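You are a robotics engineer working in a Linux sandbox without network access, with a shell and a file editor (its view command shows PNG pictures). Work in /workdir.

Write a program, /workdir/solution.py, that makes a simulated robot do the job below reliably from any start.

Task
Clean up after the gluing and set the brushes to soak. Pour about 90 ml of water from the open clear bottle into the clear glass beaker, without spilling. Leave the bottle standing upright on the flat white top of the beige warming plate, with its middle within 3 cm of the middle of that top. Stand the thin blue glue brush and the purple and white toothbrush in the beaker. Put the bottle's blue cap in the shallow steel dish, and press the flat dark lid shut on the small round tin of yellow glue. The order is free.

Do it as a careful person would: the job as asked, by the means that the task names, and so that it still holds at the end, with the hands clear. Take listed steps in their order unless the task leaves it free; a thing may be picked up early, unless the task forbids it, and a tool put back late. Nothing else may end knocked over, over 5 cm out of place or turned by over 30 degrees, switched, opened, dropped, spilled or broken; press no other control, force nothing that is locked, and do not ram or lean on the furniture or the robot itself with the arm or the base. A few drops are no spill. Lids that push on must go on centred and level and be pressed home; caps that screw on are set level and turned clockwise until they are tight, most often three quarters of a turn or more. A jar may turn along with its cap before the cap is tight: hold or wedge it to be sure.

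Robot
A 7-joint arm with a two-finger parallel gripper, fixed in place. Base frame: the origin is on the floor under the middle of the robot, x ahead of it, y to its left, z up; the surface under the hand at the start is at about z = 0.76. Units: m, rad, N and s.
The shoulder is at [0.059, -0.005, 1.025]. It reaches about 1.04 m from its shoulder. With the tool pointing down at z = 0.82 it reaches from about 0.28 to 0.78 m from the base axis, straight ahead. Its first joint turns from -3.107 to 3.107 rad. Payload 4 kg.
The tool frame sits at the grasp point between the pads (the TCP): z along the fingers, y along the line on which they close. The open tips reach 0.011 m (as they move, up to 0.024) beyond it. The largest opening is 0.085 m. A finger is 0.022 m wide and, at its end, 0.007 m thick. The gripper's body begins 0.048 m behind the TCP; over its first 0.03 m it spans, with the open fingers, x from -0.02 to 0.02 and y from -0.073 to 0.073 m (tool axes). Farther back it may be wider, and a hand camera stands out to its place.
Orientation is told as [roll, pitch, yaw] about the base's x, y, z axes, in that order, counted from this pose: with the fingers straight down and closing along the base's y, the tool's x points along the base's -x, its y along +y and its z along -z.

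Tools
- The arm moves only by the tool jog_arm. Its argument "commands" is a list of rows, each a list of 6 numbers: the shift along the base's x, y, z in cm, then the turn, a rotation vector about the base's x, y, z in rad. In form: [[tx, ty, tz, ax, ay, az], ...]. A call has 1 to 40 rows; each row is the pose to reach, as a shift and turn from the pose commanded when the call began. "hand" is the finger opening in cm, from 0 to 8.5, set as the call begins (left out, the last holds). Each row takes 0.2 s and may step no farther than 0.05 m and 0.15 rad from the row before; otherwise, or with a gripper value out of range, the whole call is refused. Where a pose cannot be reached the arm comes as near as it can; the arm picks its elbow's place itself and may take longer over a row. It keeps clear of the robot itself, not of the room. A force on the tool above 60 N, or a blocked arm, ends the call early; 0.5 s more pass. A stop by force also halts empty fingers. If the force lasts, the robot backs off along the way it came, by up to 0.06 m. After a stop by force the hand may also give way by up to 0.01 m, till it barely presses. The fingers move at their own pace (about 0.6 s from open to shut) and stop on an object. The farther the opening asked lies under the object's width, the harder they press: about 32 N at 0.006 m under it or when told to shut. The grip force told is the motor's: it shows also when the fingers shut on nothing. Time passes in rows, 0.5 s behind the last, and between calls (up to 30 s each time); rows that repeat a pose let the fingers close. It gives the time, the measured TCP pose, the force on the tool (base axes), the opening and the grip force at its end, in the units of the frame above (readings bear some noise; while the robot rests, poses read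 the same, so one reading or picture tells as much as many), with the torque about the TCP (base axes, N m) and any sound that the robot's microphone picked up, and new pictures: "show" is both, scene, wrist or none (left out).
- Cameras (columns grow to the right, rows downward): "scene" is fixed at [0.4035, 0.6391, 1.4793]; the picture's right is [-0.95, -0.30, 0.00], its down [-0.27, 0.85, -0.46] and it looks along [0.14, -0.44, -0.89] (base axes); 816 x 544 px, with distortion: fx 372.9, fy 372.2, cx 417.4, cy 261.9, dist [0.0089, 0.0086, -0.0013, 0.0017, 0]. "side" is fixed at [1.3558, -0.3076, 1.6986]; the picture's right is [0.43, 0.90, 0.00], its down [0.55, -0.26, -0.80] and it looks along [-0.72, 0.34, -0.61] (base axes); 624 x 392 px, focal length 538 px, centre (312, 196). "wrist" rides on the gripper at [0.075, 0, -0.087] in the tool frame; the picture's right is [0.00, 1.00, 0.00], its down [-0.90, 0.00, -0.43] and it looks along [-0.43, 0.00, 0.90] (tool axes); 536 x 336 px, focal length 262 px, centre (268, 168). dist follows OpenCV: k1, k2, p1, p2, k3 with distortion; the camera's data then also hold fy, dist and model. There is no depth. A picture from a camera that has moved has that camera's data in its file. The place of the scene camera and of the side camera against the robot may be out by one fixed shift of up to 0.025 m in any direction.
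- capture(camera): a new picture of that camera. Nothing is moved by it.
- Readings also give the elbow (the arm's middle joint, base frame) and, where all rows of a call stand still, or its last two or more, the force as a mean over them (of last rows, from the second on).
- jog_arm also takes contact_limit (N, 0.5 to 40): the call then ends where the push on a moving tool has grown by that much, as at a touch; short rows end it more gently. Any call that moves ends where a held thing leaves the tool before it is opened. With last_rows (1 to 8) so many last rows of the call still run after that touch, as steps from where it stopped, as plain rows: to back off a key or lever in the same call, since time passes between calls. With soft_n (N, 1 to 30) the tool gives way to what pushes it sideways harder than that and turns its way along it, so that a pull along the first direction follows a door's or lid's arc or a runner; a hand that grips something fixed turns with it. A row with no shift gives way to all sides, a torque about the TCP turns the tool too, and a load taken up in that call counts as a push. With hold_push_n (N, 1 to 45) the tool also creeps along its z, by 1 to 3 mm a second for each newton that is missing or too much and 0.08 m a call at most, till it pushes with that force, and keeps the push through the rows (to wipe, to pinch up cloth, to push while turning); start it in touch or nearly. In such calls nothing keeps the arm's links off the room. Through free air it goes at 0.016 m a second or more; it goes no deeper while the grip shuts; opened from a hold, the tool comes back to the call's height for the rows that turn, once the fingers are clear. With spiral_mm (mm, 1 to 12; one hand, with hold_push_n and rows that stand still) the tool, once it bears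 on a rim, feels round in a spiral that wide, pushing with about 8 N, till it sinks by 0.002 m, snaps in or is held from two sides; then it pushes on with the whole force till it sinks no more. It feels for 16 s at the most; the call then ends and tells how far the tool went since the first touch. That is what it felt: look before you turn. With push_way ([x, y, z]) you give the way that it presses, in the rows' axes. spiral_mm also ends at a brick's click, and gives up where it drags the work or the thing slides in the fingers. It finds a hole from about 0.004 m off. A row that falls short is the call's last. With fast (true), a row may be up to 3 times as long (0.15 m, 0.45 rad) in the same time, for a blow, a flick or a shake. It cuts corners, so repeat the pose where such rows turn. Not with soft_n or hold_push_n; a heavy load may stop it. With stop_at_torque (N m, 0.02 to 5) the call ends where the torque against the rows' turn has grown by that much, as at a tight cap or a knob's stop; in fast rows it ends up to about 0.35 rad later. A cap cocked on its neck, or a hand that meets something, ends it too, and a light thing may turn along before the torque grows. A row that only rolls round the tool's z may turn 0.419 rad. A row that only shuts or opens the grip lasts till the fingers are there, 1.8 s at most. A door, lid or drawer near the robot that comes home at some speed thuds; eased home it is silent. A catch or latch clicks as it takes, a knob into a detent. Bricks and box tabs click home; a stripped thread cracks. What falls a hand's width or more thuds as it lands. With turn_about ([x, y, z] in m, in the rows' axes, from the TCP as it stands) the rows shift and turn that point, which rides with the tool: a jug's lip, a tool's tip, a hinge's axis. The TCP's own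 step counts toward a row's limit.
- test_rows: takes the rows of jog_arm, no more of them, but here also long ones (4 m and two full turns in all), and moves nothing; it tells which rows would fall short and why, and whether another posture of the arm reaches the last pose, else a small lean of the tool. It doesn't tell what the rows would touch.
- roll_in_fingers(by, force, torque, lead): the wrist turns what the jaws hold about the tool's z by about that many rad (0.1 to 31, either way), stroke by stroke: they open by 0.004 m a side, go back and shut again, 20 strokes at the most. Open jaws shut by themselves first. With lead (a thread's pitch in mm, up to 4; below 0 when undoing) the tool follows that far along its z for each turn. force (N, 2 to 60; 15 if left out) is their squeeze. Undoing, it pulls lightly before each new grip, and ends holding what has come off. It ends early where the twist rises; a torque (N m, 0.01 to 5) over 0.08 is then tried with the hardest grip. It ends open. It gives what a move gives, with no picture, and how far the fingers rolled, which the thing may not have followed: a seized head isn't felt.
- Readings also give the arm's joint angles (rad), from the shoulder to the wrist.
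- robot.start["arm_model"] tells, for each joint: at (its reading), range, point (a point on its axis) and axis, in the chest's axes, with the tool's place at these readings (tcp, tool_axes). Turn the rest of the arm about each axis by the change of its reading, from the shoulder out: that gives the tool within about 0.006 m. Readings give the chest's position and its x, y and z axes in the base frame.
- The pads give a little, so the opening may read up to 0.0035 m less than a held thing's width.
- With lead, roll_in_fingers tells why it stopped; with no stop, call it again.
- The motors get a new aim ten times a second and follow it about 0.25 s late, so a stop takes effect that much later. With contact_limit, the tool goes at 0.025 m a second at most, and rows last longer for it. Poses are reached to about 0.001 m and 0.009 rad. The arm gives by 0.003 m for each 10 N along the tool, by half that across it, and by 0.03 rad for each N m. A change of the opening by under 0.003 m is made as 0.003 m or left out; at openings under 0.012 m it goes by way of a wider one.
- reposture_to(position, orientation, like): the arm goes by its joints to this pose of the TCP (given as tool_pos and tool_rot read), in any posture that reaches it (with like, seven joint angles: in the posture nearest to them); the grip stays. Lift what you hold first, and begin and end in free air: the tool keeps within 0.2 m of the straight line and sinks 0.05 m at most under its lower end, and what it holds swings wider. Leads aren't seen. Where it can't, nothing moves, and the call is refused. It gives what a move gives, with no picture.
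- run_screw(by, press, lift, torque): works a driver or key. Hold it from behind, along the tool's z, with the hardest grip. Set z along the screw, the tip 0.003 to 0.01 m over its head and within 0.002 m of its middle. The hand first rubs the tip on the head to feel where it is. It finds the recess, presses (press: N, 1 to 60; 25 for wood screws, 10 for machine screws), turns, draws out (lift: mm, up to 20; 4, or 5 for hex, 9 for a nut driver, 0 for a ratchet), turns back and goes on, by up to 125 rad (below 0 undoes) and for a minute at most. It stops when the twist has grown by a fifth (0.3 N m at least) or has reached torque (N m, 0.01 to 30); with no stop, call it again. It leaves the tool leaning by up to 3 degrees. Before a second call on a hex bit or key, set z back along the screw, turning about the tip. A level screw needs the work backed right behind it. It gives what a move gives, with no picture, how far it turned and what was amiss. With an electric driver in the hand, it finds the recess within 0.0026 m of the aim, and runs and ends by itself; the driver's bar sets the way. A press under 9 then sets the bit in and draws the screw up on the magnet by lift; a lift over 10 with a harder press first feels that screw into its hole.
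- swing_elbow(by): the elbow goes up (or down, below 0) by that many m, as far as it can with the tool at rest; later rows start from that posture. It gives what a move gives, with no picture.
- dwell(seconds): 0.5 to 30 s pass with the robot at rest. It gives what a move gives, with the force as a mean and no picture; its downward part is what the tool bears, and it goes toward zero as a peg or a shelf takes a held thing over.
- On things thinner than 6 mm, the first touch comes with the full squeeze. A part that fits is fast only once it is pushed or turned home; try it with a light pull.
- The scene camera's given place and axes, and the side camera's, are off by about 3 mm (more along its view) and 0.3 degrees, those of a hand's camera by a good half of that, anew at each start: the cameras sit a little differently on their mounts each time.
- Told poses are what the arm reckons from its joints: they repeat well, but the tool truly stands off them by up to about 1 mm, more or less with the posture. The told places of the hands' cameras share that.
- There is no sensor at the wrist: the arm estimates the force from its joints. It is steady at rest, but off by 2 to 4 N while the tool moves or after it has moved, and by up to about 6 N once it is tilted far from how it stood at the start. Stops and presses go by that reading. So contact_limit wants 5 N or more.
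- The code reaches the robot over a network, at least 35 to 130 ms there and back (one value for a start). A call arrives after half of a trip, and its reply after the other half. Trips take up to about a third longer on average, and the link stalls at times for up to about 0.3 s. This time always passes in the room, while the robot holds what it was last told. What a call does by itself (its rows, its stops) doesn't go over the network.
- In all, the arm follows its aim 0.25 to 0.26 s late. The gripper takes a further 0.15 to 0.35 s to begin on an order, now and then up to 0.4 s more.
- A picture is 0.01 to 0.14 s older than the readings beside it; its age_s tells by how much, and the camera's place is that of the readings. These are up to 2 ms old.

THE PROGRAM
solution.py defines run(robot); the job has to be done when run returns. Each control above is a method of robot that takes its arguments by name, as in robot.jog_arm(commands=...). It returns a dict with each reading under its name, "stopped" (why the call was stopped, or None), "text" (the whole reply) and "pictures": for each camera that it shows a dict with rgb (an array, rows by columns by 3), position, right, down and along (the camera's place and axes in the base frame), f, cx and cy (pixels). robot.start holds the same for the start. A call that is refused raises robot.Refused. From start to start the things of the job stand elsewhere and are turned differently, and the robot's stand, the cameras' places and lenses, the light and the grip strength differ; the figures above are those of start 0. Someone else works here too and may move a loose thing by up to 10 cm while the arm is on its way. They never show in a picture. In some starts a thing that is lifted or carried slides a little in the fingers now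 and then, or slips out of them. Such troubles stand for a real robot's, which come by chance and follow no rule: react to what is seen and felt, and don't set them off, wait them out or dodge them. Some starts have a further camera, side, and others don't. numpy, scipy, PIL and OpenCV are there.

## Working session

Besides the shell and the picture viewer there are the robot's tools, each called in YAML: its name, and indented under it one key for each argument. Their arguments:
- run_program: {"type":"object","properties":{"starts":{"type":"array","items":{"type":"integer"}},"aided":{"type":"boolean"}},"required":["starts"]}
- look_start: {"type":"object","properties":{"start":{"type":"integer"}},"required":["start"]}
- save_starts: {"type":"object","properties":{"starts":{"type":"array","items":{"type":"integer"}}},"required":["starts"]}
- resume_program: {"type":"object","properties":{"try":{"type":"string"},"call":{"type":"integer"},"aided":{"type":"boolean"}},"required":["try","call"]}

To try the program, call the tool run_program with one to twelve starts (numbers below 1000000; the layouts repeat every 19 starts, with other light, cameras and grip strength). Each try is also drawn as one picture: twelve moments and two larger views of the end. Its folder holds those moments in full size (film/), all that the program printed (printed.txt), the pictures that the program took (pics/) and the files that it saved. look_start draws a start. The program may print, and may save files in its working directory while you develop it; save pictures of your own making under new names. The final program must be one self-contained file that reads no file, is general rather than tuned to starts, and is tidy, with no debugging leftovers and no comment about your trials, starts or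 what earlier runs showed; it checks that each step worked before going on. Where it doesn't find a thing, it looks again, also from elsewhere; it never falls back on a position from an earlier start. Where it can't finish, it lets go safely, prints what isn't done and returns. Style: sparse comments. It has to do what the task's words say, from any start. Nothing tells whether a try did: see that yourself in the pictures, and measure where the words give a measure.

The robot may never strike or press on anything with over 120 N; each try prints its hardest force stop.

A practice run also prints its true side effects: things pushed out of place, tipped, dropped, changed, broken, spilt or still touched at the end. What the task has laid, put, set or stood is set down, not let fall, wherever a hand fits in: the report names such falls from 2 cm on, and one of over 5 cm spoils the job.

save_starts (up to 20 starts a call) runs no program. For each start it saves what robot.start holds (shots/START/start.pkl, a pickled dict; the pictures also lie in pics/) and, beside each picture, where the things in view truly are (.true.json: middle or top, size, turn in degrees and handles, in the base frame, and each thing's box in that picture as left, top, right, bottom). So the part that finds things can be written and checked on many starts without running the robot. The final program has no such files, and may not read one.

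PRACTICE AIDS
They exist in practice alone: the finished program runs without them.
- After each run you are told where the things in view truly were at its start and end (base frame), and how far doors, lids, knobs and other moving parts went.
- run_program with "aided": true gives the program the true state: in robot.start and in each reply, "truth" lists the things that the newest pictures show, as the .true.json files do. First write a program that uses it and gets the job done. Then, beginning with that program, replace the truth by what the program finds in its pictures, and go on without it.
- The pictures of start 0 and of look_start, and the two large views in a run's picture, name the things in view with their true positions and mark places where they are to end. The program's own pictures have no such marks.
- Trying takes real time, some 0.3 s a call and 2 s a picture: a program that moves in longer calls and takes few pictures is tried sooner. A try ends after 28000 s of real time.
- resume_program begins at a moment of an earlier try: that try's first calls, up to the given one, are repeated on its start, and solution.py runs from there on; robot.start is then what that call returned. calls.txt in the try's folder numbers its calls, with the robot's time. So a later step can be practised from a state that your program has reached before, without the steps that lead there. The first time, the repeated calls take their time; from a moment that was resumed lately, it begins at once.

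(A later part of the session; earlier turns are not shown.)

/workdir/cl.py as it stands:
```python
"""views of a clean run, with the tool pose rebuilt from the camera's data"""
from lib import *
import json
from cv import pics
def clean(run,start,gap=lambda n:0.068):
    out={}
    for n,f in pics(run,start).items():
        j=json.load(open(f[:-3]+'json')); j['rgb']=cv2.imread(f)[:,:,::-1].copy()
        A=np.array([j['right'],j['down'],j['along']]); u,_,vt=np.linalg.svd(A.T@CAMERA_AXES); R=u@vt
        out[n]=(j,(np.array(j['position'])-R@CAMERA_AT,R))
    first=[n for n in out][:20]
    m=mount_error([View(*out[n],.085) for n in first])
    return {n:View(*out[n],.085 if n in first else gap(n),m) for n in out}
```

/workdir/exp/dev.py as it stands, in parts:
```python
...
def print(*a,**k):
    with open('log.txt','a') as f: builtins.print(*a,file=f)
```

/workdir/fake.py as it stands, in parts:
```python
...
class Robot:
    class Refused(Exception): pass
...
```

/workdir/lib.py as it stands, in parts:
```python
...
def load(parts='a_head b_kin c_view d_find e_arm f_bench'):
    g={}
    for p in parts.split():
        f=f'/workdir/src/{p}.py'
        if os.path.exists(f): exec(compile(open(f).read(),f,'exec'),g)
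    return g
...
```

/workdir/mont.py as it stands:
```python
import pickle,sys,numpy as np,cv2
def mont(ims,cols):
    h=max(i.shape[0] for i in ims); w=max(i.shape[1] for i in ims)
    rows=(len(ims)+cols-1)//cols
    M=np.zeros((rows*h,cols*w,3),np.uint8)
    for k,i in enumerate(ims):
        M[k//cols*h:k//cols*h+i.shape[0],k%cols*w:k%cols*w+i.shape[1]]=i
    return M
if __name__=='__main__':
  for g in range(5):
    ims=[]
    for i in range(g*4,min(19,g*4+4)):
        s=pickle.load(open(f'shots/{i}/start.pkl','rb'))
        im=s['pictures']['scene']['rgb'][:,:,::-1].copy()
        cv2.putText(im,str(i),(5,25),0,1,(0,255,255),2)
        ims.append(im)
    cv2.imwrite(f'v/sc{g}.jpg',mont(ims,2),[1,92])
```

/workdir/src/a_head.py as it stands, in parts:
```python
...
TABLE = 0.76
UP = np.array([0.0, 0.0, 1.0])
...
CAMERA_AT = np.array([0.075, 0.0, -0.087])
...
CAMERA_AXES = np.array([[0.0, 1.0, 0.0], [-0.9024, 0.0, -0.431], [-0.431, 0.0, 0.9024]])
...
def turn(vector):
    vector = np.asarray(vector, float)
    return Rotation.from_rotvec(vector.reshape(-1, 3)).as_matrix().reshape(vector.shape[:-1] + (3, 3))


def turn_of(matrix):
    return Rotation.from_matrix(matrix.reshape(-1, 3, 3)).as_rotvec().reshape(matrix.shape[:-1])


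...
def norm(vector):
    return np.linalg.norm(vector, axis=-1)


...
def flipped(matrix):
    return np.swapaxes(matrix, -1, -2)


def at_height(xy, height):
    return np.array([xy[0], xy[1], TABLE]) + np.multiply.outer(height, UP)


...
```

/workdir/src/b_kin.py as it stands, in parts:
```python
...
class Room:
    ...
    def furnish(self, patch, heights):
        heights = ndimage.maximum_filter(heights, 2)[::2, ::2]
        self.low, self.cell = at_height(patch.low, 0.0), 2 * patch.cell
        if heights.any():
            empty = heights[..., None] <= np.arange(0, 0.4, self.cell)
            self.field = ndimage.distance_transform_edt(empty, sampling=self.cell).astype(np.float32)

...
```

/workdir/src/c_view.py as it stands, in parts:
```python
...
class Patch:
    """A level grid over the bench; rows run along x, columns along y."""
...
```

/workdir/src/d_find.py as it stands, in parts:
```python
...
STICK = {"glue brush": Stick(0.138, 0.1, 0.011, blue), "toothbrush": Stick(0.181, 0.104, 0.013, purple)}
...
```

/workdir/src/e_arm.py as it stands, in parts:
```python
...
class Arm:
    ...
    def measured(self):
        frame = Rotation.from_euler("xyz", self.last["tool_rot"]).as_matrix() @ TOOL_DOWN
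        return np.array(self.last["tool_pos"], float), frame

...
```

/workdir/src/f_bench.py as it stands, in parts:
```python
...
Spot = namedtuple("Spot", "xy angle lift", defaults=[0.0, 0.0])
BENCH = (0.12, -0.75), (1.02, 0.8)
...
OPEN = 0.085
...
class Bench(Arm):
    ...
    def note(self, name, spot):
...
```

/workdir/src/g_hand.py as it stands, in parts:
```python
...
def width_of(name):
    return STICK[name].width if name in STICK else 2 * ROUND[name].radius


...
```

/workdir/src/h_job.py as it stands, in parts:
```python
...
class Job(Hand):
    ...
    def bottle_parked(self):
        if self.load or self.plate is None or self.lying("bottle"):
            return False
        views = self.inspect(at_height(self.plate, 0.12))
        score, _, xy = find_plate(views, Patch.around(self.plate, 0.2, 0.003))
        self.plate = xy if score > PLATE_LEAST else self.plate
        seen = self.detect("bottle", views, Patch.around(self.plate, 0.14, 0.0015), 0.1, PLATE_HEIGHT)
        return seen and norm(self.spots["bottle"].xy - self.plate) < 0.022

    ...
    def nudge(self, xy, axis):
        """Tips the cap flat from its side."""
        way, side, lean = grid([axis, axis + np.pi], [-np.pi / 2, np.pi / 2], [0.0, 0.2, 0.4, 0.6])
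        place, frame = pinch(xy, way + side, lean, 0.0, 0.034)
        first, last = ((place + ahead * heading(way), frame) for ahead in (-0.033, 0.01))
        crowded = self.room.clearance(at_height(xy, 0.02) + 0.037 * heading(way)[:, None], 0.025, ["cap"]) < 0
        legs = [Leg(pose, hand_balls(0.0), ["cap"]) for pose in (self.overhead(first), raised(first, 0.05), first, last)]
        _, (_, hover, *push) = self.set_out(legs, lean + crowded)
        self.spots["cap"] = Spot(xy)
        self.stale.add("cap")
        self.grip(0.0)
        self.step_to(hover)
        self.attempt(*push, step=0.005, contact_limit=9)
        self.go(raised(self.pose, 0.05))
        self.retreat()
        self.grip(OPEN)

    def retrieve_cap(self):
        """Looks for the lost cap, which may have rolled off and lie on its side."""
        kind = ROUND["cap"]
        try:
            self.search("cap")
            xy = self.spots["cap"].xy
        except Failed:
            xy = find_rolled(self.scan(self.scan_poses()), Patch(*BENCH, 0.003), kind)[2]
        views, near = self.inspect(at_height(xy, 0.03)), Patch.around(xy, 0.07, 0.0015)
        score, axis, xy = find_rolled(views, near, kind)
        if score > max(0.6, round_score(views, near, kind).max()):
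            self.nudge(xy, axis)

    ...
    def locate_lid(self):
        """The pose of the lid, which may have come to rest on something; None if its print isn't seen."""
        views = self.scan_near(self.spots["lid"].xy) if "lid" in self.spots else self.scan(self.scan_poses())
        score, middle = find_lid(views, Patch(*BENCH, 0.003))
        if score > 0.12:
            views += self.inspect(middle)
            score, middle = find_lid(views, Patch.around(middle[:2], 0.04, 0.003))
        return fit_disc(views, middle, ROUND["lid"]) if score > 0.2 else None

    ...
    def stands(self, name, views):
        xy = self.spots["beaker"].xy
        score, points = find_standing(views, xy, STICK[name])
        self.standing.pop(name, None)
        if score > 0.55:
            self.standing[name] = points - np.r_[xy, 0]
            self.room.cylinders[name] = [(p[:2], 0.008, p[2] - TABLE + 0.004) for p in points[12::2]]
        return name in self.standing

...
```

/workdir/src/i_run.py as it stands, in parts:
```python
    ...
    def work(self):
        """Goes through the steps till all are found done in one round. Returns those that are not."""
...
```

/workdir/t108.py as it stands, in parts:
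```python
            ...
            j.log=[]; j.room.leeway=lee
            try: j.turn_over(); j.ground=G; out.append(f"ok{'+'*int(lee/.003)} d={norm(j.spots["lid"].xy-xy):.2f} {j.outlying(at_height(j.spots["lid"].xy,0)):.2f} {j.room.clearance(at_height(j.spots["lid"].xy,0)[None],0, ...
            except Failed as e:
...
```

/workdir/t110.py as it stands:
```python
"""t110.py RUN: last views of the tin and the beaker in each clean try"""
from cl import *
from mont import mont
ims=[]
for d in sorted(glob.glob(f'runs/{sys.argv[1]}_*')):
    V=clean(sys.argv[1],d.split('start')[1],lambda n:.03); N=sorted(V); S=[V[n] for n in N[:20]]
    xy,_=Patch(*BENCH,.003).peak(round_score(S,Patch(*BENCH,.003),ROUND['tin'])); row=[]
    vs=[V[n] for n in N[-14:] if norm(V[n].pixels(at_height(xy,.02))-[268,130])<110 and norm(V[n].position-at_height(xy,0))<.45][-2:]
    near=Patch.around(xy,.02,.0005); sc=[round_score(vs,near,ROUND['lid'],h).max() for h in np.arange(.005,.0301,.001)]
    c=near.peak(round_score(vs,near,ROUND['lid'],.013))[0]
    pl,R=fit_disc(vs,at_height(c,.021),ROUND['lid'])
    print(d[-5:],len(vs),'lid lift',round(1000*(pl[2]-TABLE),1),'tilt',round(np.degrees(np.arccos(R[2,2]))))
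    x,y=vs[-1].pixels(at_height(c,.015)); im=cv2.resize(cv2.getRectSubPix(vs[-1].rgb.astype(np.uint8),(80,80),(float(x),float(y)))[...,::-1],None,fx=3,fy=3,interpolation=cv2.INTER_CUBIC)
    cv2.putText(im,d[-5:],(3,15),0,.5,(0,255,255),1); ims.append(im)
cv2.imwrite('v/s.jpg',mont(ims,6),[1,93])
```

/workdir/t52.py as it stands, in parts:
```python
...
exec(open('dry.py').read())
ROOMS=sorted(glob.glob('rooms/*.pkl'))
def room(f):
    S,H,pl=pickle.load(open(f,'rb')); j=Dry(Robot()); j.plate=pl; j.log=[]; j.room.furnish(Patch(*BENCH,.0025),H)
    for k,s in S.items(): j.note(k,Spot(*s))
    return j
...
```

View /workdir/v/s.jpg

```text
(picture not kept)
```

```bash
cd /workdir && sed -n 1,66p src/b_kin.py; cat src/c_view.py; sed -n '175,249p;284,600p' src/d_find.py
```

```text
# ---------------------------------------------------------------- arm model

class Kinematics:
    """Works on many postures at once."""

    def __init__(self, start):
        model, chest = start["arm_model"], np.array(start["chest position"])
        self.at, self.limits = np.array(model["at"]), np.array(model["range"])
        self.points, self.axes = np.array(model["point"]) + chest, unit(np.array(model["axis"], float))
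        self.tcp, self.frame = np.array(model["tcp"]) + chest, np.array(model["tool_axes"]).T
        self.skew = np.array([np.cross(np.eye(3), a) for a in self.axes])
        self.shoulder = np.r_[self.points[0, :2], self.points[1, 2]]
        self.lengths = norm(np.diff([self.shoulder, self.points[3], self.points[5], self.tcp], axis=0))

    def forward(self, q):
        sine, versine = np.sin(q - self.at)[..., None, None], 1 - np.cos(q - self.at)[..., None, None]
        turns = np.eye(3) + sine * self.skew + versine * (self.skew @ self.skew)
        frame, shift = np.broadcast_to(np.eye(3), (len(q), 3, 3)), np.zeros((len(q), 3))
        points, axes = np.empty((len(q), 7, 3)), np.empty((len(q), 7, 3))
        for j in range(7):
            points[:, j], axes[:, j] = frame @ self.points[j] + shift, frame @ self.axes[j]
            frame = frame @ turns[:, j]
            shift = points[:, j] - frame @ self.points[j]
        return frame @ self.tcp + shift, frame @ self.frame, points, axes

    def track(self, q, pose, rounds=3):
        """Least joint motion to the pose, as the arm's own controller makes it."""
        for n in range(rounds + 1):
            tcp, frame, points, axes = self.forward(q)
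            spin = 0.5 * np.cross(flipped(frame), flipped(np.broadcast_to(pose[1], frame.shape))).sum(1)
            error = np.concatenate([pose[0] - tcp, 0.3 * spin], -1)
            if n == rounds:
                return q, norm(error), points
            jacobian = np.concatenate([np.cross(axes, tcp[:, None] - points), 0.3 * axes], -1)
            step = apply(jacobian, np.linalg.solve(flipped(jacobian) @ jacobian + 2e-5 * np.eye(6), error[..., None])[..., 0])
            q = q + step * np.minimum(1, 0.5 / np.maximum(np.abs(step).max(1), 1e-9))[:, None]

    def posture(self, pose, swivel):
        """Joint angles for the pose with the elbow swung out of the upright plane by `swivel`."""
        upper, fore, hand = self.lengths
        reach = pose[0] - hand * pose[1][..., 2] - self.shoulder
        reach = np.broadcast_to(reach, (len(swivel), 3))
        way, length = unit(reach), np.clip(norm(reach), 0.15, upper + fore - 1e-3)
        along = (upper ** 2 - fore ** 2 + length ** 2) / (2 * length)
        out = apply(turn(way * swivel[:, None]), unit(UP - way * way[:, 2:]))
        elbow = way * along[:, None] + out * np.sqrt(upper ** 2 - along ** 2)[:, None]
        side = np.where(np.cos(bearing(elbow) - bearing(reach)) < 0, -1, 1)
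        q1, q2 = bearing(elbow * side[:, None]), side * np.arccos(elbow[:, 2] / upper)
        frame = about_z(q1) @ about_y(q2)
        forearm = apply(flipped(frame), unit(reach - elbow))
        q3, q4 = -bearing(forearm), np.arccos(forearm[:, 2])
        rest = flipped(frame @ about_z(-q3) @ about_y(q4)) @ pose[1] @ about_z(np.pi)
        q5, q6 = -bearing(rest[..., 2]), np.arccos(np.clip(rest[:, 2, 2], -1, 1))
        q7 = -np.arctan2(rest[:, 2, 1], -rest[:, 2, 0])
        return self.track(np.stack([q1, q2, q3, q4, q5, q6, q7], -1), pose, 4)[0]

    def slack(self, q):
        return np.minimum(q - self.limits[:, 0], self.limits[:, 1] - q).min(-1)


def tip_reach(gap):
    """How far the finger tips stand beyond the TCP."""
    return np.sqrt(0.057 ** 2 - (gap / 2 - 0.005) ** 2) - 0.0322




# ---------------------------------------------------------------- pictures

class Patch:
    """A level grid over the bench; rows run along x, columns along y."""

    def __init__(self, low, high, cell):
        self.low, self.cell = np.array(low, float), cell
        self.shape = tuple(np.round((np.array(high) - self.low) / cell).astype(int) + 1)

    @classmethod
    def around(cls, xy, half, cell):
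        return cls(np.array(xy[:2]) - half, np.array(xy[:2]) + half, cell)

    def place(self, index):
        return self.low + np.array(index, float) * self.cell

    def places(self):
        return self.place(np.moveaxis(np.indices(self.shape), 0, -1))

    def peak(self, score):
        """Place and value of the highest score, between the cells."""
        index = np.array(np.unravel_index(np.argmax(score), score.shape))
        near = np.pad(score, 1, mode="edge")[index[0]:index[0] + 3, index[1]:index[1] + 3]
        shift = [0.5 * (a - c) / min(a - 2 * b + c, -1e-9) for a, b, c in (near[:, 1], near[1])]
        return self.place(index + np.clip(shift, -0.5, 0.5)), float(near[1, 1])


class View:
    """A picture of the hand camera, without the fingers."""

    def __init__(self, picture, pose, gap, mount=(0.0, 0.0, 0.0)):
        self.shot = picture, pose, gap
        self.rgb = np.ascontiguousarray(picture["rgb"]).astype(np.float32)
        self.position = picture["position"] + pose[1] @ mount
        axes = np.array([picture["right"], picture["down"], picture["along"]], float)
        self.focal = picture["f"]
        lens = np.array([[self.focal, 0, picture["cx"] - 0.5], [0, self.focal, picture["cy"] - 0.5], [0, 0, 1]])
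        self.matrix = lens @ axes
        self.free = np.ones(self.rgb.shape[:2], np.float32)
        for outline in finger_outlines(gap):
            self.hide(pose[0] + outline @ pose[1].T)

    def hide(self, points):
        cv2.fillConvexPoly(self.free, cv2.convexHull(np.round(self.pixels(points)).astype(np.int32)), 0)

    def without(self, points):
        other = copy.copy(self)
        other.free = self.free.copy()
        other.hide(points)
        return other

    def pixels(self, points):
        local = (points - self.position) @ self.matrix.T
        return local[..., :2] / np.maximum(local[..., 2:], 1e-3)

    def flat(self, image, patch, height):
        """The picture as it would lie on a level plane at that height."""
        origin = at_height(patch.low, height) - self.position
        warp = self.matrix @ np.array([[0, patch.cell, 0], [patch.cell, 0, 0], origin]).T
        return cv2.warpPerspective(image, warp, patch.shape[::-1], flags=cv2.INTER_LINEAR | cv2.WARP_INVERSE_MAP)

    def seen(self, patch, height):
        return (self.flat(self.free, patch, height) > 0.99).astype(np.float32)

    @staticmethod
    def sample(image, pixels):
        rows = pixels.astype(np.float32).reshape(len(pixels) if pixels.ndim > 2 else 1, -1, 2)
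        values = cv2.remap(image, rows[..., 0], rows[..., 1], cv2.INTER_LINEAR)
        return values.reshape(pixels.shape[:-1] + image.shape[2:])

    def at(self, image, points):
        return self.sample(image, self.pixels(points))


def finger_outlines(gap):
    tip, half = tip_reach(gap), gap / 2
    parts = [(0.013, half - 0.002, half + 0.01, tip - 0.04, tip + 0.002),
             (0.015, half - 0.002, half + 0.03, tip - 0.052, tip - 0.036),
             (0.021, half * 0.8, half + 0.04, -0.065, tip - 0.053), (0.02, 0, 0.06, -0.08, -0.06)]
    return [np.stack(grid([-x, x], [s * a, s * b], [c, d]), -1) for x, a, b, c, d in parts for s in (-1, 1)]


def edge_field(image, floor=2.0):
    """Twice the direction of the edge at each cell, as a vector that is long where the edge is clear."""
    dx, dy = (cv2.Scharr(image, -1, a, 1 - a, scale=1 / 32) for a in (0, 1))
    xx, yy, xy = (cv2.GaussianBlur((a * b).mean(-1), (0, 0), 0.8) for a, b in ((dx, dx), (dy, dy), (dx, dy)))
    return (xx - yy) / (xx + yy + floor ** 2), 2 * xy / (xx + yy + floor ** 2)


def ring_kernel(radius, cell, width=0.7):
    size = int(radius / cell) + 3
    x, y = np.mgrid[-size:size + 1, -size:size + 1]
    weight = np.exp(-0.5 * ((np.hypot(x, y) - radius / cell) / width) ** 2)
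    return (weight / weight.sum()).astype(np.float32), 2 * np.arctan2(y, x).astype(np.float32)


def spread(image, kernel):
    return cv2.filter2D(image, -1, kernel, borderType=cv2.BORDER_CONSTANT)


def ring_votes(views, patch, radius, height):
    """Sum over the views of how well a level ring about each cell lies on edges, and the number of those views."""
    weight, angle = ring_kernel(radius, patch.cell)
    total, count = np.zeros(patch.shape, np.float32), np.zeros(patch.shape, np.float32)
    for view in views:
        seen = cv2.erode(view.seen(patch, height), np.ones((5, 5)))
        if not seen.any():
            continue
        box = ndimage.find_objects(seen.astype(int))[0]
        cosine, sine = edge_field(view.flat(view.rgb, patch, height)[box])
        seen = seen[box]
        total[box] += spread(cosine * seen, weight * np.cos(angle)) + spread(sine * seen, weight * np.sin(angle))
        count[box] += spread(seen, weight)
    return total, count
        sides = list(side_kernels(patch.cell, angle, PLATE_HALF, 0.006))
        darker = ramp(np.min([spread(light, side) for side in sides], 0), 0, 0.4)
        warmer = np.mean([ramp(spread(cold, side), 0, 0.04) for side in sides], 0)
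        xy, score = patch.peak(darker * warmer * spread(top, bar_kernel(patch.cell, angle, PLATE_HALF, PLATE_HALF + 0.01)[0]) ** 3)
        found.append((score, angle, xy))
    return max(found, key=lambda f: f[0])


def height_map(views, patch, tallest=0.2):
    """Height at which the views agree on the texture of each cell, unless its rays are better explained elsewhere."""
    textures = []
    for view in views:
        grey = np.log(view.rgb.mean(-1) + 20)
        detail = cv2.GaussianBlur(grey, (0, 0), 1.0) - cv2.GaussianBlur(grey, (0, 0), 3.0)
        free = cv2.erode(view.free, np.ones((7, 7)))
        detail = detail / np.sqrt(cv2.GaussianBlur(detail ** 2, (0, 0), 3.0) + 0.035 ** 2) * free
        textures.append(np.dstack([detail, detail ** 2, free]))
    best, heights = np.zeros(patch.shape, np.float32), np.zeros(patch.shape, np.float32)
    for height in np.arange(0, tallest, 0.004):
        total, power, count = cv2.split(sum(v.flat(t, patch, height) for v, t in zip(views, textures)))
        pairs, square = (cv2.GaussianBlur(a, (0, 0), 2.0) for a in (total ** 2 - power, count * (count - 1)))
        agreement = pairs / (square + 5)
        heights[agreement > best] = height
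        best = np.maximum(best, agreement)
    sure = best > 0.2
    points, score, votes = np.c_[patch.places()[sure], TABLE + heights[sure]], best[sure], np.zeros(sure.sum())
    for view in views:
        column, row = np.round(view.pixels(points)).astype(int).T
        inside = (column >= 0) & (column < view.free.shape[1]) & (row >= 0) & (row < view.free.shape[0])
        pixel, strongest = (row[inside], column[inside]), np.zeros_like(view.free)
        np.maximum.at(strongest, pixel, score[inside])
        first = score[inside] > 0.7 * cv2.dilate(strongest, np.ones((5, 5)))[pixel]
        votes[inside] += view.free[pixel] * (first - 0.5)
    sure[sure] = votes > 0
    return heights * sure


def find_wall(views, patch, heights):
    """Middle, facing, half length and top of the tall straight board, followed along its top for as long as its colour lasts."""
    points, tops = patch.places()[heights > 0.14], heights[heights > 0.14]
    if len(points) < 60:
        return None
    trials = [(a, np.histogram(points @ heading(a)[:2], np.arange(-1.5, 1.5, 0.004))) for a in np.arange(-1.57, 1.57, 0.02)]
    angle, (counts, edges) = max(trials, key=lambda t: ndimage.uniform_filter1d(t[1][0] * 1.0, 3).max())
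    across, along = heading(angle)[:2], heading(angle + np.pi / 2)[:2]
    offset = edges[np.argmax(ndimage.uniform_filter1d(counts * 1.0, 3))] + 0.002
    own = np.abs(points @ across - offset) < 0.012
    offset -= np.sign(offset) * 0.006
    top, sure = np.median(tops[own]), points[own] @ along
    steps = np.arange(-1.0, 1.0, 0.005)
    line_points = np.c_[offset * across + steps[:, None] * along, np.full(len(steps), TABLE + top - 0.008)]
    colours = np.array([v.at(v.rgb, line_points) for v in views]) + 10
    seen = np.array([v.at(v.free, line_points) > 0.99 for v in views])
    hues = colours / colours.sum(-1, keepdims=True)
    known = np.abs(steps[:, None] - sure).min(1) < 0.005
    alike = (norm(hues - np.median(hues[seen & known], 0)) < 0.05) & seen
    goes_on = ndimage.uniform_filter1d((alike.sum(0) + 0.1) / (seen.sum(0) + 0.1), 7) > 0.5
    parts, _ = ndimage.label(goes_on | known)
    span = steps[np.isin(parts, parts[np.searchsorted(steps, np.percentile(sure, [10, 30, 50, 70, 90]))]) & (parts > 0)]
    return offset * across + (span.min() + span.max()) / 2 * along, angle, np.ptp(span) / 2, top


def filled(heights, cell, bridge):
    """Closes the outlines in a height map to solid shapes and drops specks."""
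    solid, link = np.zeros_like(heights), np.ones((int(bridge / cell),) * 2)
    for level in np.arange(0.014, heights.max(), 0.008):
        tall = heights > level
        parts, _ = ndimage.label(cv2.dilate(tall.astype(np.uint8), link))
        for n, box in enumerate(ndimage.find_objects(parts), 1):
            cells = np.argwhere(tall[box] & (parts[box] == n)) + [box[0].start, box[1].start]
            if len(cells) * cell ** 2 > 6e-5:
                cv2.fillConvexPoly(solid, cv2.convexHull(cells[:, ::-1].astype(np.int32)), float(level) + 0.006)
    return solid


def normals(curve):
    return unit(np.gradient(curve, axis=-2))[..., ::-1] * [1, -1]


def trace(view, outline, spreads, reaches):
    """Offsets, each about within its spread, that lay curves on edges; and the share of the curves that do."""
    offsets, share = np.zeros(len(spreads)), 0.0
    for reach in reaches:
        pixels = view.pixels(outline(offsets))
        normal = normals(pixels)
        steps = np.arange(-reach, reach + 0.01, 0.2)
        samples = pixels[..., None, :] + steps[:, None] * normal[..., None, :]
        step = 0.8 * normal[..., None, :]
        edge = norm(view.sample(view.rgb, samples + step) - view.sample(view.rgb, samples - step))
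        edge = ndimage.gaussian_filter1d(ndimage.uniform_filter1d(edge, 3, -2), 3.0, -1)
        goal = (pixels * normal).sum(-1) + steps[edge.argmax(-1)]
        seen = view.sample(view.free, samples).min(-1) > 0.99
        weight = seen * ramp(edge.max(-1) - edge.min(-1), 2, 14)

        def misses(trial):
            return (view.pixels(outline(trial)) * normal).sum(-1) - goal

        offsets = optimize.least_squares(lambda t: np.r_[(weight * misses(t)).ravel(), 0.5 * t / spreads], offsets,
                                         x_scale=spreads, loss="cauchy", f_scale=0.12 * reach + 0.2).x
        share = ((weight > 0.2) & (np.abs(misses(offsets)) < 0.8)).sum() / max(seen.sum(), 20)
    return offsets, share


def lock_on(view, outline, trials):
    """The trial whose outline lies best on edges."""
    pixels = view.pixels(np.array([outline(trial) for trial in trials]))
    step, soft = 3 * normals(pixels), cv2.GaussianBlur(view.rgb, (0, 0), 1.5)
    edge = ramp(norm(view.sample(soft, pixels + step) - view.sample(soft, pixels - step)), 3, 25)
    return trials[np.argmax((edge * view.sample(view.free, pixels)).reshape(len(trials), -1).sum(1))]


def mount_error(views):
    """How far the camera sits off its told place, in the tool's axes, by the edges of the pads in the mean of the views."""
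    picture, pose, gap = views[0].shot
    mean = View(dict(picture, rgb=np.mean([view.rgb for view in views], 0)), pose, gap)
    mean.free[:] = 1
    ends = np.array([[(7, 0.1, 0), (-7, 0.1, 0)], [(-11, 0.1, -5), (-11, 0.1, -34)], [(10.9, 1.55, -4), (10.9, 1.55, -34)],
                     [(10.9, 6.75, -12), (10.9, 6.75, -34)], [(10.9, 2.5, -37.4), (10.9, 5.8, -37.4)]]) / 1000
    edges = np.linspace(ends[:, 0], ends[:, 1], 16, axis=1) + [0, gap / 2, tip_reach(gap)]

    def outline(offsets):
        return placed(pose, np.r_[edges, edges * [1, -1, 1]] - offsets @ CAMERA_AXES)

    aside = np.linspace(-0.005, 0.005, 11)
    rough = lock_on(mean, outline, np.stack(grid(aside, aside, np.linspace(-0.012, 0.012, 13)), -1))
    more, share = trace(mean, lambda o: outline(rough + o), np.array([0.003, 0.003, 0.006]), (3, 2, 1.6))
    return (rough + more) @ CAMERA_AXES * (share > 0.6)


def fit_lid(view, tool, held):
    """How the lid truly sits in the fingers; None if it isn't seen."""
    def outline(offsets):
        return silhouette(view, compose(tool, (held[0] + offsets, held[1])), *ROUND["lid"][:2])

    shifts = np.stack(grid(np.linspace(-0.02, 0.02, 21), [0.0], np.linspace(-0.014, 0.014, 15)), -1)
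    fits = []
    for rough in np.zeros(3), lock_on(view, outline, shifts):
        more, share = trace(view, lambda o: outline(rough + o), np.array([0.003, 0.001, 0.002]), (6, 4, 2, 1.6))
        fits.append((share - 5 * norm(rough + more), rough + more))
    merit, offsets = max(fits, key=lambda f: f[0])
    return (held[0] + offsets, held[1]) if merit > 0.4 else None


def fit_disc(views, middle, kind):
    """The pose of a flat round thing whose top lies about there, however it slopes."""
    images = [cv2.GaussianBlur(np.log(view.rgb + 20), (0, 0), 0.7) for view in views]

    def poses(trials):
        return middle + trials[:, :3], turn(np.c_[trials[:, 3:], np.zeros(len(trials))])

    def merit(trials, margin):
        place, frame = poses(trials)
        inner, outer = (place[:, None] + circle(kind.radius + s * margin, 0.0, 32) @ flipped(frame) for s in (-1, 1))
        return sum((np.tanh(norm(view.at(image, outer) - view.at(image, inner)) / 0.3) * view.at(view.free, outer)).mean(1)
                   for view, image in zip(views, images))

    aside, slope = np.arange(-2, 3) * 0.003, np.arange(-5, 6) * 0.18
    trials = np.stack(grid(aside, aside, np.arange(-3, 4) * 0.004, slope, slope), -1)
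    steps = np.array([0.001, 0.001, 0.002, 0.07, 0.07]) * np.stack(grid(*[[-1, 0, 1]] * 5), -1)
    for scale, margin in (1.0, 0.003), (1.0, 0.002), (0.5, 0.0015), (0.3, 0.0012):
        trials = (trials[np.argsort(-merit(trials, margin))[:12], None] + scale * steps).reshape(-1, 5)
    place, frame = take(poses(trials), np.argmax(merit(trials, 0.0012)))
    return place - kind.height * frame[:, 2], frame


def fit_bottle(view, tool, held):
    """How the bottle truly sits in the fingers, by the dark ring of its mouth; None if that isn't seen."""
    mouth = placed(held, ROUND["bottle"].height * UP)
    grey = np.log(cv2.GaussianBlur(view.rgb.mean(-1), (0, 0), 1.0) + 10)

    def rings(offsets, radii):
        points = np.concatenate([circle(radius, 0.0) for radius in radii]) @ flipped(about_y(offsets[..., 3]) @ held[1])
        points = placed(tool, points + (mouth + offsets[..., :3] @ CAMERA_AXES)[..., None, :])
        return points.reshape(offsets.shape[:-1] + (len(radii), -1, 3))

    def merit(trials, margin):
        levels = view.at(grey, rings(trials, np.add.outer(MOUTH, [-margin, margin]).ravel()))
        darkness = np.tanh((levels[:, [0, 3]] - levels[:, [1, 2]]) / 0.15).mean((1, 2))
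        at_pads = trials[:, :3] @ CAMERA_AXES + mouth - about_y(trials[:, 3]) @ mouth
        return darkness - 8 * norm(at_pads) - 0.15 * np.abs(trials[:, 3])

    along, across, aside, angle = grid(np.arange(-10, 4) * 0.003, np.arange(-3, 4) * 0.004, [-0.001, 0, 0.001],
                                       np.arange(-40, 26) * 0.018)
    axes = np.array([held[1][:, 2], np.cross([0, 1, 0], held[1][:, 2]), [0, 1, 0]])
    trials = np.c_[(about_y(angle) @ mouth - mouth + np.c_[along, across, aside] @ axes) @ CAMERA_AXES.T, angle]
    trials = trials[np.argsort(-merit(trials, 0.0008))[:8]]
    steps = np.array([0.001, 0.001, 0.003, 0.1]) * np.stack(grid(*[np.arange(-2, 3)] * 4), -1)
    for scale, margin in (0.4, 0.0005), (0.15, 0.0003):
        trials = (trials[:, None] + scale * steps).reshape(-1, 4)
        trials = trials[np.argsort(-merit(trials, margin))[:3]]
    more, _ = trace(view, lambda o: rings(trials[0] + o, MOUTH), np.array([0.001, 0.001, 0.002, 0.05]), (2.4, 1.6))
    offsets = trials[0] + more
    shift, spin = offsets[:3] @ CAMERA_AXES, about_y(offsets[3])
    moved, still = merit(np.array([offsets, np.zeros(4)]), 0.0005)
    if max(moved, still) < 0.3:
        return None
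    if moved < still + 0.1 or norm(np.cross(shift, unit(mouth - CAMERA_AT))) < 0.002:
        return held
    return mouth + shift + spin @ (held[0] - mouth), spin @ held[1]


def fit_ring(view, xy, radius, height):
    """Middle of a level ring, more exactly."""
    offsets, share = trace(view, lambda o: at_height(xy + o[:2], 0.0) + circle(radius + o[2], height, 72),
                           np.full(3, 0.002), (2.4, 1.6, 1.6))
    return xy + offsets[:2] if share > 0.4 else xy


# ---------------------------------------------------------------- water

BORE, BEAKER_WALL, BEAKER_FLOOR = 0.0326, 0.0345, 0.002
LIP = np.array([0.018, 0.0, 0.136])
TILTS = np.arange(0.7, 1.91, 0.01)


def volume_left(tilt):
    """The ml that the bottle keeps at this tilt."""
    x, z = grid(np.arange(-0.03275, 0.033, 0.0005), np.arange(0.00325, 0.136, 0.0005))
    width = 2 * np.sqrt(np.maximum(np.interp(z, [0.088, 0.112], [0.033, 0.0155]) ** 2 - x ** 2, 0))
    weir = max(h * np.cos(tilt) - 0.0155 * np.sin(tilt) for h in (0.112, 0.136)) + 0.001
    return 0.25 * (width * ramp(weir - z * np.cos(tilt) + x * np.sin(tilt), -0.0005, 0.0005)).sum()


VOLUMES = np.array([volume_left(tilt) for tilt in TILTS])


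def volume_at(tilt):
    return float(np.interp(tilt, TILTS, VOLUMES))


def tilt_for(left):
    return float(np.interp(-left, -VOLUMES, TILTS))


def bottle_over(xy, head, tilt):
    """Pose of the bottle with its lip over the middle of the beaker and its wall clear of the rim."""
    down = np.linspace(0, LIP[2], 273)
    out = np.interp(down, [0.024, 0.048], [0.002, 0.017])
    spare = np.interp(tilt, [0.6, 1.3], [0.022, 0.0])
    over = down * np.sin(tilt) - out * np.cos(tilt) < 0.044 + spare
    drop = max((down * np.cos(tilt) + out * np.sin(tilt))[over].max(), 0.007)
    frame = about_z(head) @ about_y(tilt)
    return at_height(xy, ROUND["beaker"].height + drop + 0.008 + spare) - apply(frame, LIP), frame


def exposed_like(view, other):
    return view.rgb * np.median((other.rgb + 5) / (view.rgb + 5), (0, 1))


def stirring(first, second, lip):
    """How far the change between two views below the lip stands out from their noise."""
    change = norm(cv2.GaussianBlur(second.rgb - exposed_like(first, second), (0, 0), 1.5))
    aside = unit(np.cross(lip - first.position, UP))
    across, down = np.meshgrid(np.linspace(-0.008, 0.008, 41), np.linspace(-0.001, 0.03, 61))
    near = first.at(change, lip + across[..., None] * aside - down[..., None] * UP)
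    return np.percentile(near, 97) / (np.median(change) + 0.5)


def rim_seen(view, xy):
    """True if the beaker's rim, or the part of it that is in view, lies there."""
    patch = Patch.around(xy, 0.042, 0.001)
    total, count = ring_votes([view], patch, *ROUND["beaker"].rings[0][:2])
    return (total / np.maximum(count, 0.25))[norm(patch.places() - xy) < 0.007].max() > 0.35


def beaker_middle(views, xy, way):
    """The beaker's place along the way of sight, more exactly, by the dark line of its near rim."""
    trials = at_height(xy, ROUND["beaker"].height) + np.linspace(-0.003, 0.003, 61)[:, None] * heading(way)
    arc, darkness = heading(way + np.linspace(-1.1, 1.1, 61)), 0
    for view in views:
        grey = np.log(cv2.GaussianBlur(view.rgb.mean(-1), (0, 0), 0.7) + 10)
        inner, rim, outer = (view.at(grey, trials[:, None] - (BEAKER_WALL + off) * arc) for off in (-0.002, 0, 0.002))
        darkness = darkness + np.tanh((np.minimum(inner, outer) - rim) / 0.15).mean(1)
    return trials[np.argmax(darkness), :2]


def gauge(before, after, xy, least):
    """The ml in the beaker, by how far up its far wall the picture has changed since it held `least`."""
    amounts, way = np.arange(least, 180.0, 0.5), bearing(at_height(xy, 0.0) - after.position)
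    levels = at_height(beaker_middle([before, after], xy, way), BEAKER_FLOOR + amounts * 1e-6 / (np.pi * BORE ** 2))
    points, old = levels[:, None] + BEAKER_WALL * heading(way + np.linspace(-0.9, 0.9, 61)), exposed_like(before, after)
    change = norm(ndimage.gaussian_filter(after.at(after.rgb, points) - before.at(old, points), (1, 1.5, 0), mode="nearest"))
    texture = before.at(cv2.GaussianBlur(norm(cv2.morphologyEx(old, cv2.MORPH_GRADIENT, np.ones((3, 3)))), (0, 0), 1.0), points)
    trust = 1 / (1 + (texture / 40) ** 2)
    wet = (trust * (ramp(change - 0.15 * texture, 4, 14) - 0.5)).sum(1) / (trust.sum(1) + 3)
    return float(amounts[np.argmax(np.cumsum(wet))])
```

```bash
cd /workdir && sed -i 's/near=Patch.around(xy,.02,.0005); sc=.*$/near=Patch.around(xy,.055,.001)/' t110.py && python3 t110.py 039; cat /tmp/dry1.txt | cut -c1-120
```

```text
77000 2 lid lift 12.4 tilt 2
77001 2 lid lift 13.0 tilt 2
77002 2 lid lift 13.0 tilt 1
77003 2 lid lift 10.4 tilt 2
77004 2 lid lift 13.4 tilt 3
77005 2 lid lift 13.0 tilt 1
77006 2 lid lift 13.6 tilt 2
77007 2 lid lift 13.0 tilt 2
77008 2 lid lift 14.0 tilt 4
77009 2 lid lift 13.6 tilt 3
77010 2 lid lift 15.0 tilt 5
77011 2 lid lift 13.4 tilt 4
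100 ok L15 w33 p49 c13 l21 g12 t23 30s
101 ok L10 w20 p55 c32 l20 g3 t7 21s
```

```bash
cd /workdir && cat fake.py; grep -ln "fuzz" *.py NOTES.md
```

```text
"""Offline dry run: a kinematic stand-in for the robot; the things are where the scan says."""
import sys,pickle,glob,json,traceback,time,numpy as np
src=''.join(open(f).read() for f in sorted(glob.glob('/workdir/src/[a-z]_*.py')))
exec(compile(src,'all','exec'))
START=pickle.load(open('/workdir/shots/0/start.pkl','rb'))
class Robot:
    class Refused(Exception): pass
    def __init__(s):
        s.start=START; s.k=Kinematics(START); s.q=np.array(START['joint angles']); s.gap=.085; s.t=0; s.width=0
        p,r,_,_=s.k.forward(s.q[None]); s.pose=(p[0],r[0])
    def reply(s,stopped=None):
        return {'tool_pos':s.pose[0],'tool_rot':Rotation.from_matrix(s.pose[1]@TOOL_DOWN).as_euler('xyz'),'joint angles':s.q,'finger_gap':s.gap,'finger_force':30,'stopped':stopped,'text':'','t':s.t}
    def jog_arm(s,commands,hand=None,**o):
        p0,r0=s.pose
        if hand is not None: s.gap=max(hand/100,s.width)
        for c in commands:
            s.pose=(p0+np.array(c[:3])/100,turn(np.array(c[3:]))@r0); q,e,_=s.k.track(s.q[None],s.pose); s.q=q[0]; s.t+=.2
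            if e[0]>.003 or s.k.slack(s.q)<0: print('   SHORT',e,s.q.round(2)); return s.reply('short')
        return s.reply()
    def reposture_to(s,position,orientation,like):
        s.pose=(np.array(position),Rotation.from_euler('xyz',orientation).as_matrix()@TOOL_DOWN); s.q=np.array(like); s.t+=3; return s.reply()
    def dwell(s,seconds): s.t+=seconds; return s.reply()
```

```bash
cd /workdir && cat > t111.py <<'E'
"""t111.py A B: fuzz of the whole control flow"""
exec(open('fake.py').read())
import io,contextlib
ROOMS=sorted(glob.glob('rooms/*.pkl')); PICS=glob.glob('runs/039_*/pics/*_wrist.png')
REAL={k:globals()[k] for k in 'fit_lid fit_bottle rim_seen gauge stirring find_standing find_lid find_plate find_rolled fit_ring fit_disc'.split()}
class Flaky(Robot):
    def jog_arm(s,commands,hand=None,**o):
        s.calls+=1; C=np.array(commands); assert np.isfinite(C).all() and 1<=len(C)<=40
        P=np.r_[np.zeros((1,6)),C]; assert norm(np.diff(P[:,:3],axis=0)).max()<=5,'step'; R=turn(P[:,3:]); assert norm(turn_of(R[1:]@flipped(R[:-1]))).max()<=.15,'turn'
        if hand is not None:
            s.width=0 if hand>0 else s.job.next_width*(rng.random()>3*PF); s.job.next_width=0
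        if s.width and rng.random()<PF: s.width=s.gap=0; super().jog_arm(commands[:1]); return s.reply('lost')
        if o.get('contact_limit')==6 and s.job.load not in STICK and rng.random()>3*PF: super().jog_arm(commands[:max(1,len(commands)-7)]); return s.reply('touch')
        if hand is None and rng.random()<PF/2: super().jog_arm(commands[:len(commands)//2+1]); return s.reply('force')
        return super().jog_arm(commands,hand)
    def reply(s,stopped=None):
        r=super().reply(stopped); r['force']=[0,0,rng.uniform(0,35)]; r['text']='heard: snap\n' if rng.random()<.3 else ''; return r
    def reposture_to(s,**k):
        if rng.random()<.1: raise s.Refused('no')
        r=super().reposture_to(**k); return s.reply('force') if rng.random()<PF/4 else r
    def capture(s,camera):
        p,R=s.pose; A=CAMERA_AXES@R.T; im=cv2.imread(PICS[rng.integers(len(PICS))])[...,::-1]
        if rng.random()<.05: im=im*0+rng.integers(0,255,dtype=np.uint8)
        return {'pictures':{'wrist':dict(rgb=im,position=p+R@CAMERA_AT,right=A[0],down=A[1],along=A[2],f=262.,cx=268.,cy=168.)}}
class Fuzz(Job):
    next_width=0
    def close_on(s,n,pose,opening=OPEN):
        grip=s.grip
        def g(gap): s.next_width=width_of(n)*(gap==0); grip(gap)
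        s.grip=g
        try: super().close_on(n,pose,opening)
        finally: del s.grip
    def detect(s,name,views,patch,margin=0.,lift=0.):
        if rng.random()<4*PF or name not in TRUE: return super().detect(name,views,patch,margin,lift)
        spot=s.spots.get(name,TRUE[name])
        if bool(spot.lift)!=bool(lift) and not (rng.random()<.3): s.stale.add(name); return False
        if rng.random()<2*PF: spot=spot._replace(xy=spot.xy+rng.normal(0,.04,2))
        s.note(name,spot._replace(lift=lift)); return True
def mix(name,good):
    globals()[name]=lambda *a:REAL[name](*a) if rng.random()<4*PF else good(*a)
def one(seed):
    global rng,PF,TRUE
    rng=np.random.default_rng(seed); PF=rng.choice([.01,.025,.05]); r=Flaky(); r.calls=0; j=r.job=Fuzz(r)
    S,H,pl=pickle.load(open(ROOMS[rng.integers(len(ROOMS))],'rb')); j.plate=pl if rng.random()>.1 else None; j.room.furnish(Patch(*BENCH,.0025),H)
    TRUE={k:Spot(*v) for k,v in S.items()}
    for k,v in list(TRUE.items()):
        if rng.random()>.08: j.note(k,v)
        elif rng.random()<.5: del TRUE[k]
    mix('fit_lid',lambda v,t,h:h); mix('fit_bottle',lambda v,t,h:h); mix('rim_seen',lambda *a:True); mix('gauge',lambda b,a,xy,l:l+rng.uniform(0,90))
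    mix('stirring',lambda *a:rng.uniform(0,13)); mix('fit_ring',lambda v,xy,*a:xy); mix('find_plate',lambda *a:(.8,0.,pl)); mix('find_rolled',lambda v,p,k:(rng.uniform(.3,1),1.,S['cap'][0]))
    mix('find_standing',lambda v,xy,k:(rng.uniform(.4,1),at_height(xy,np.linspace(0,k.length,24))))
    mix('find_lid',lambda v,p:(rng.choice([0,.15,.5]),at_height(j.spots['lid'].xy if 'lid' in j.spots else S['lid'][0],rng.choice([.008,.024]))))
    mix('fit_disc',lambda v,m,k:(m-.008*UP,turn(np.r_[rng.normal(0,.3,2),0])))
    t=time.time(); out=io.StringIO(); odd=[]
    def tried(action,title):
        def a():
            try: return action()
            except ValueError: odd.append(traceback.format_exc()[-400:]); raise
        return Job.tried(j,a,title)
    j.tried=tried
    try:
        with contextlib.redirect_stdout(out): undone=j.work()
        print(seed,PF,'undone',len(undone),'load',j.load,'height',round(j.measured()[0][2]-TABLE,2),'calls',r.calls,'troubles',out.getvalue().count(': '),'short',out.getvalue().count('SHORT'),f'{time.time()-t:.0f}s',*odd[:1],flush=True)
    except Exception: print(seed,'CRASH',traceback.format_exc()[-900:],flush=True)
for n in range(int(sys.argv[1]),int(sys.argv[2])): one(n)
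E
timeout 560 python3 t111.py 0 12; cat /tmp/dry1.txt | cut -c1-150 | tail -n +3
```

```text
0 0.05 undone 4 load None height 0.31 calls 172 troubles 20 short 0 44s
1 0.025 undone 0 load None height 0.31 calls 261 troubles 7 short 0 110s
2 0.05 undone 4 load None height 0.31 calls 193 troubles 20 short 0 103s
3 0.05 undone 2 load None height 0.31 calls 199 troubles 19 short 0 96s
4 0.05 undone 3 load None height 0.31 calls 312 troubles 16 short 0 157s
102 ok L14 w18 p66 c26 l26 g8 t24 20s
103 ok L18 w4 p51 c28 l4 g8 t24 15s
104 ok L13 w27 p53 c14 l25 g12 t24 24s
105 ok L9 w17 p56 c17 l22 g12 t33 18s
106 ok L18 w29 p51 c27 l21 g12 t4 26s
107 ok L3 w27 p49 c41 l24 g9 t7 34s
108 ok L0 w22 p49 c28 l17 g3 t24 33s
109 ok L18 w21 p51 c26 l4 g9 t36 20s
110 ok L1 w27 p53 c27 l1 g19 t26 29s
111 ok L15 w37 p51 c25 l23 g9 t27 57s
112 ok L6 w25 p49 c26 l13 g12 t20 26s
113 ok L9 w22 p56 c15 l19 g7 t24 21s
114 ok L5 w2 p49 c31 l23 g9 t36 23s
115 ok L5 w25 p50 c29 l22 g8 t22 32s
116 ok L7 w6 p68 c19 l8 g9 t7 22s
117 ok L4 w31 p49 c25 l21 g3 t7 29s
118 ok L12 w30 p69 c30 l20 g7 t10 23s
119 ok L14 w36 p60 c20 l9 g14 t14 29s
120 ok L10 w22 p55 c34 l20 g9 t27 25s
121 ok L8 w38 p60 c23 l19 g7 t9 23s
122 ok L18 w23 p52 c32 l20 g7 t1 22s
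123 ok L0 w14 p49 c28 l16 g19 t31 27s
124 ok L0 w15 p50 c42 l++-6 g12 t25 24s
```

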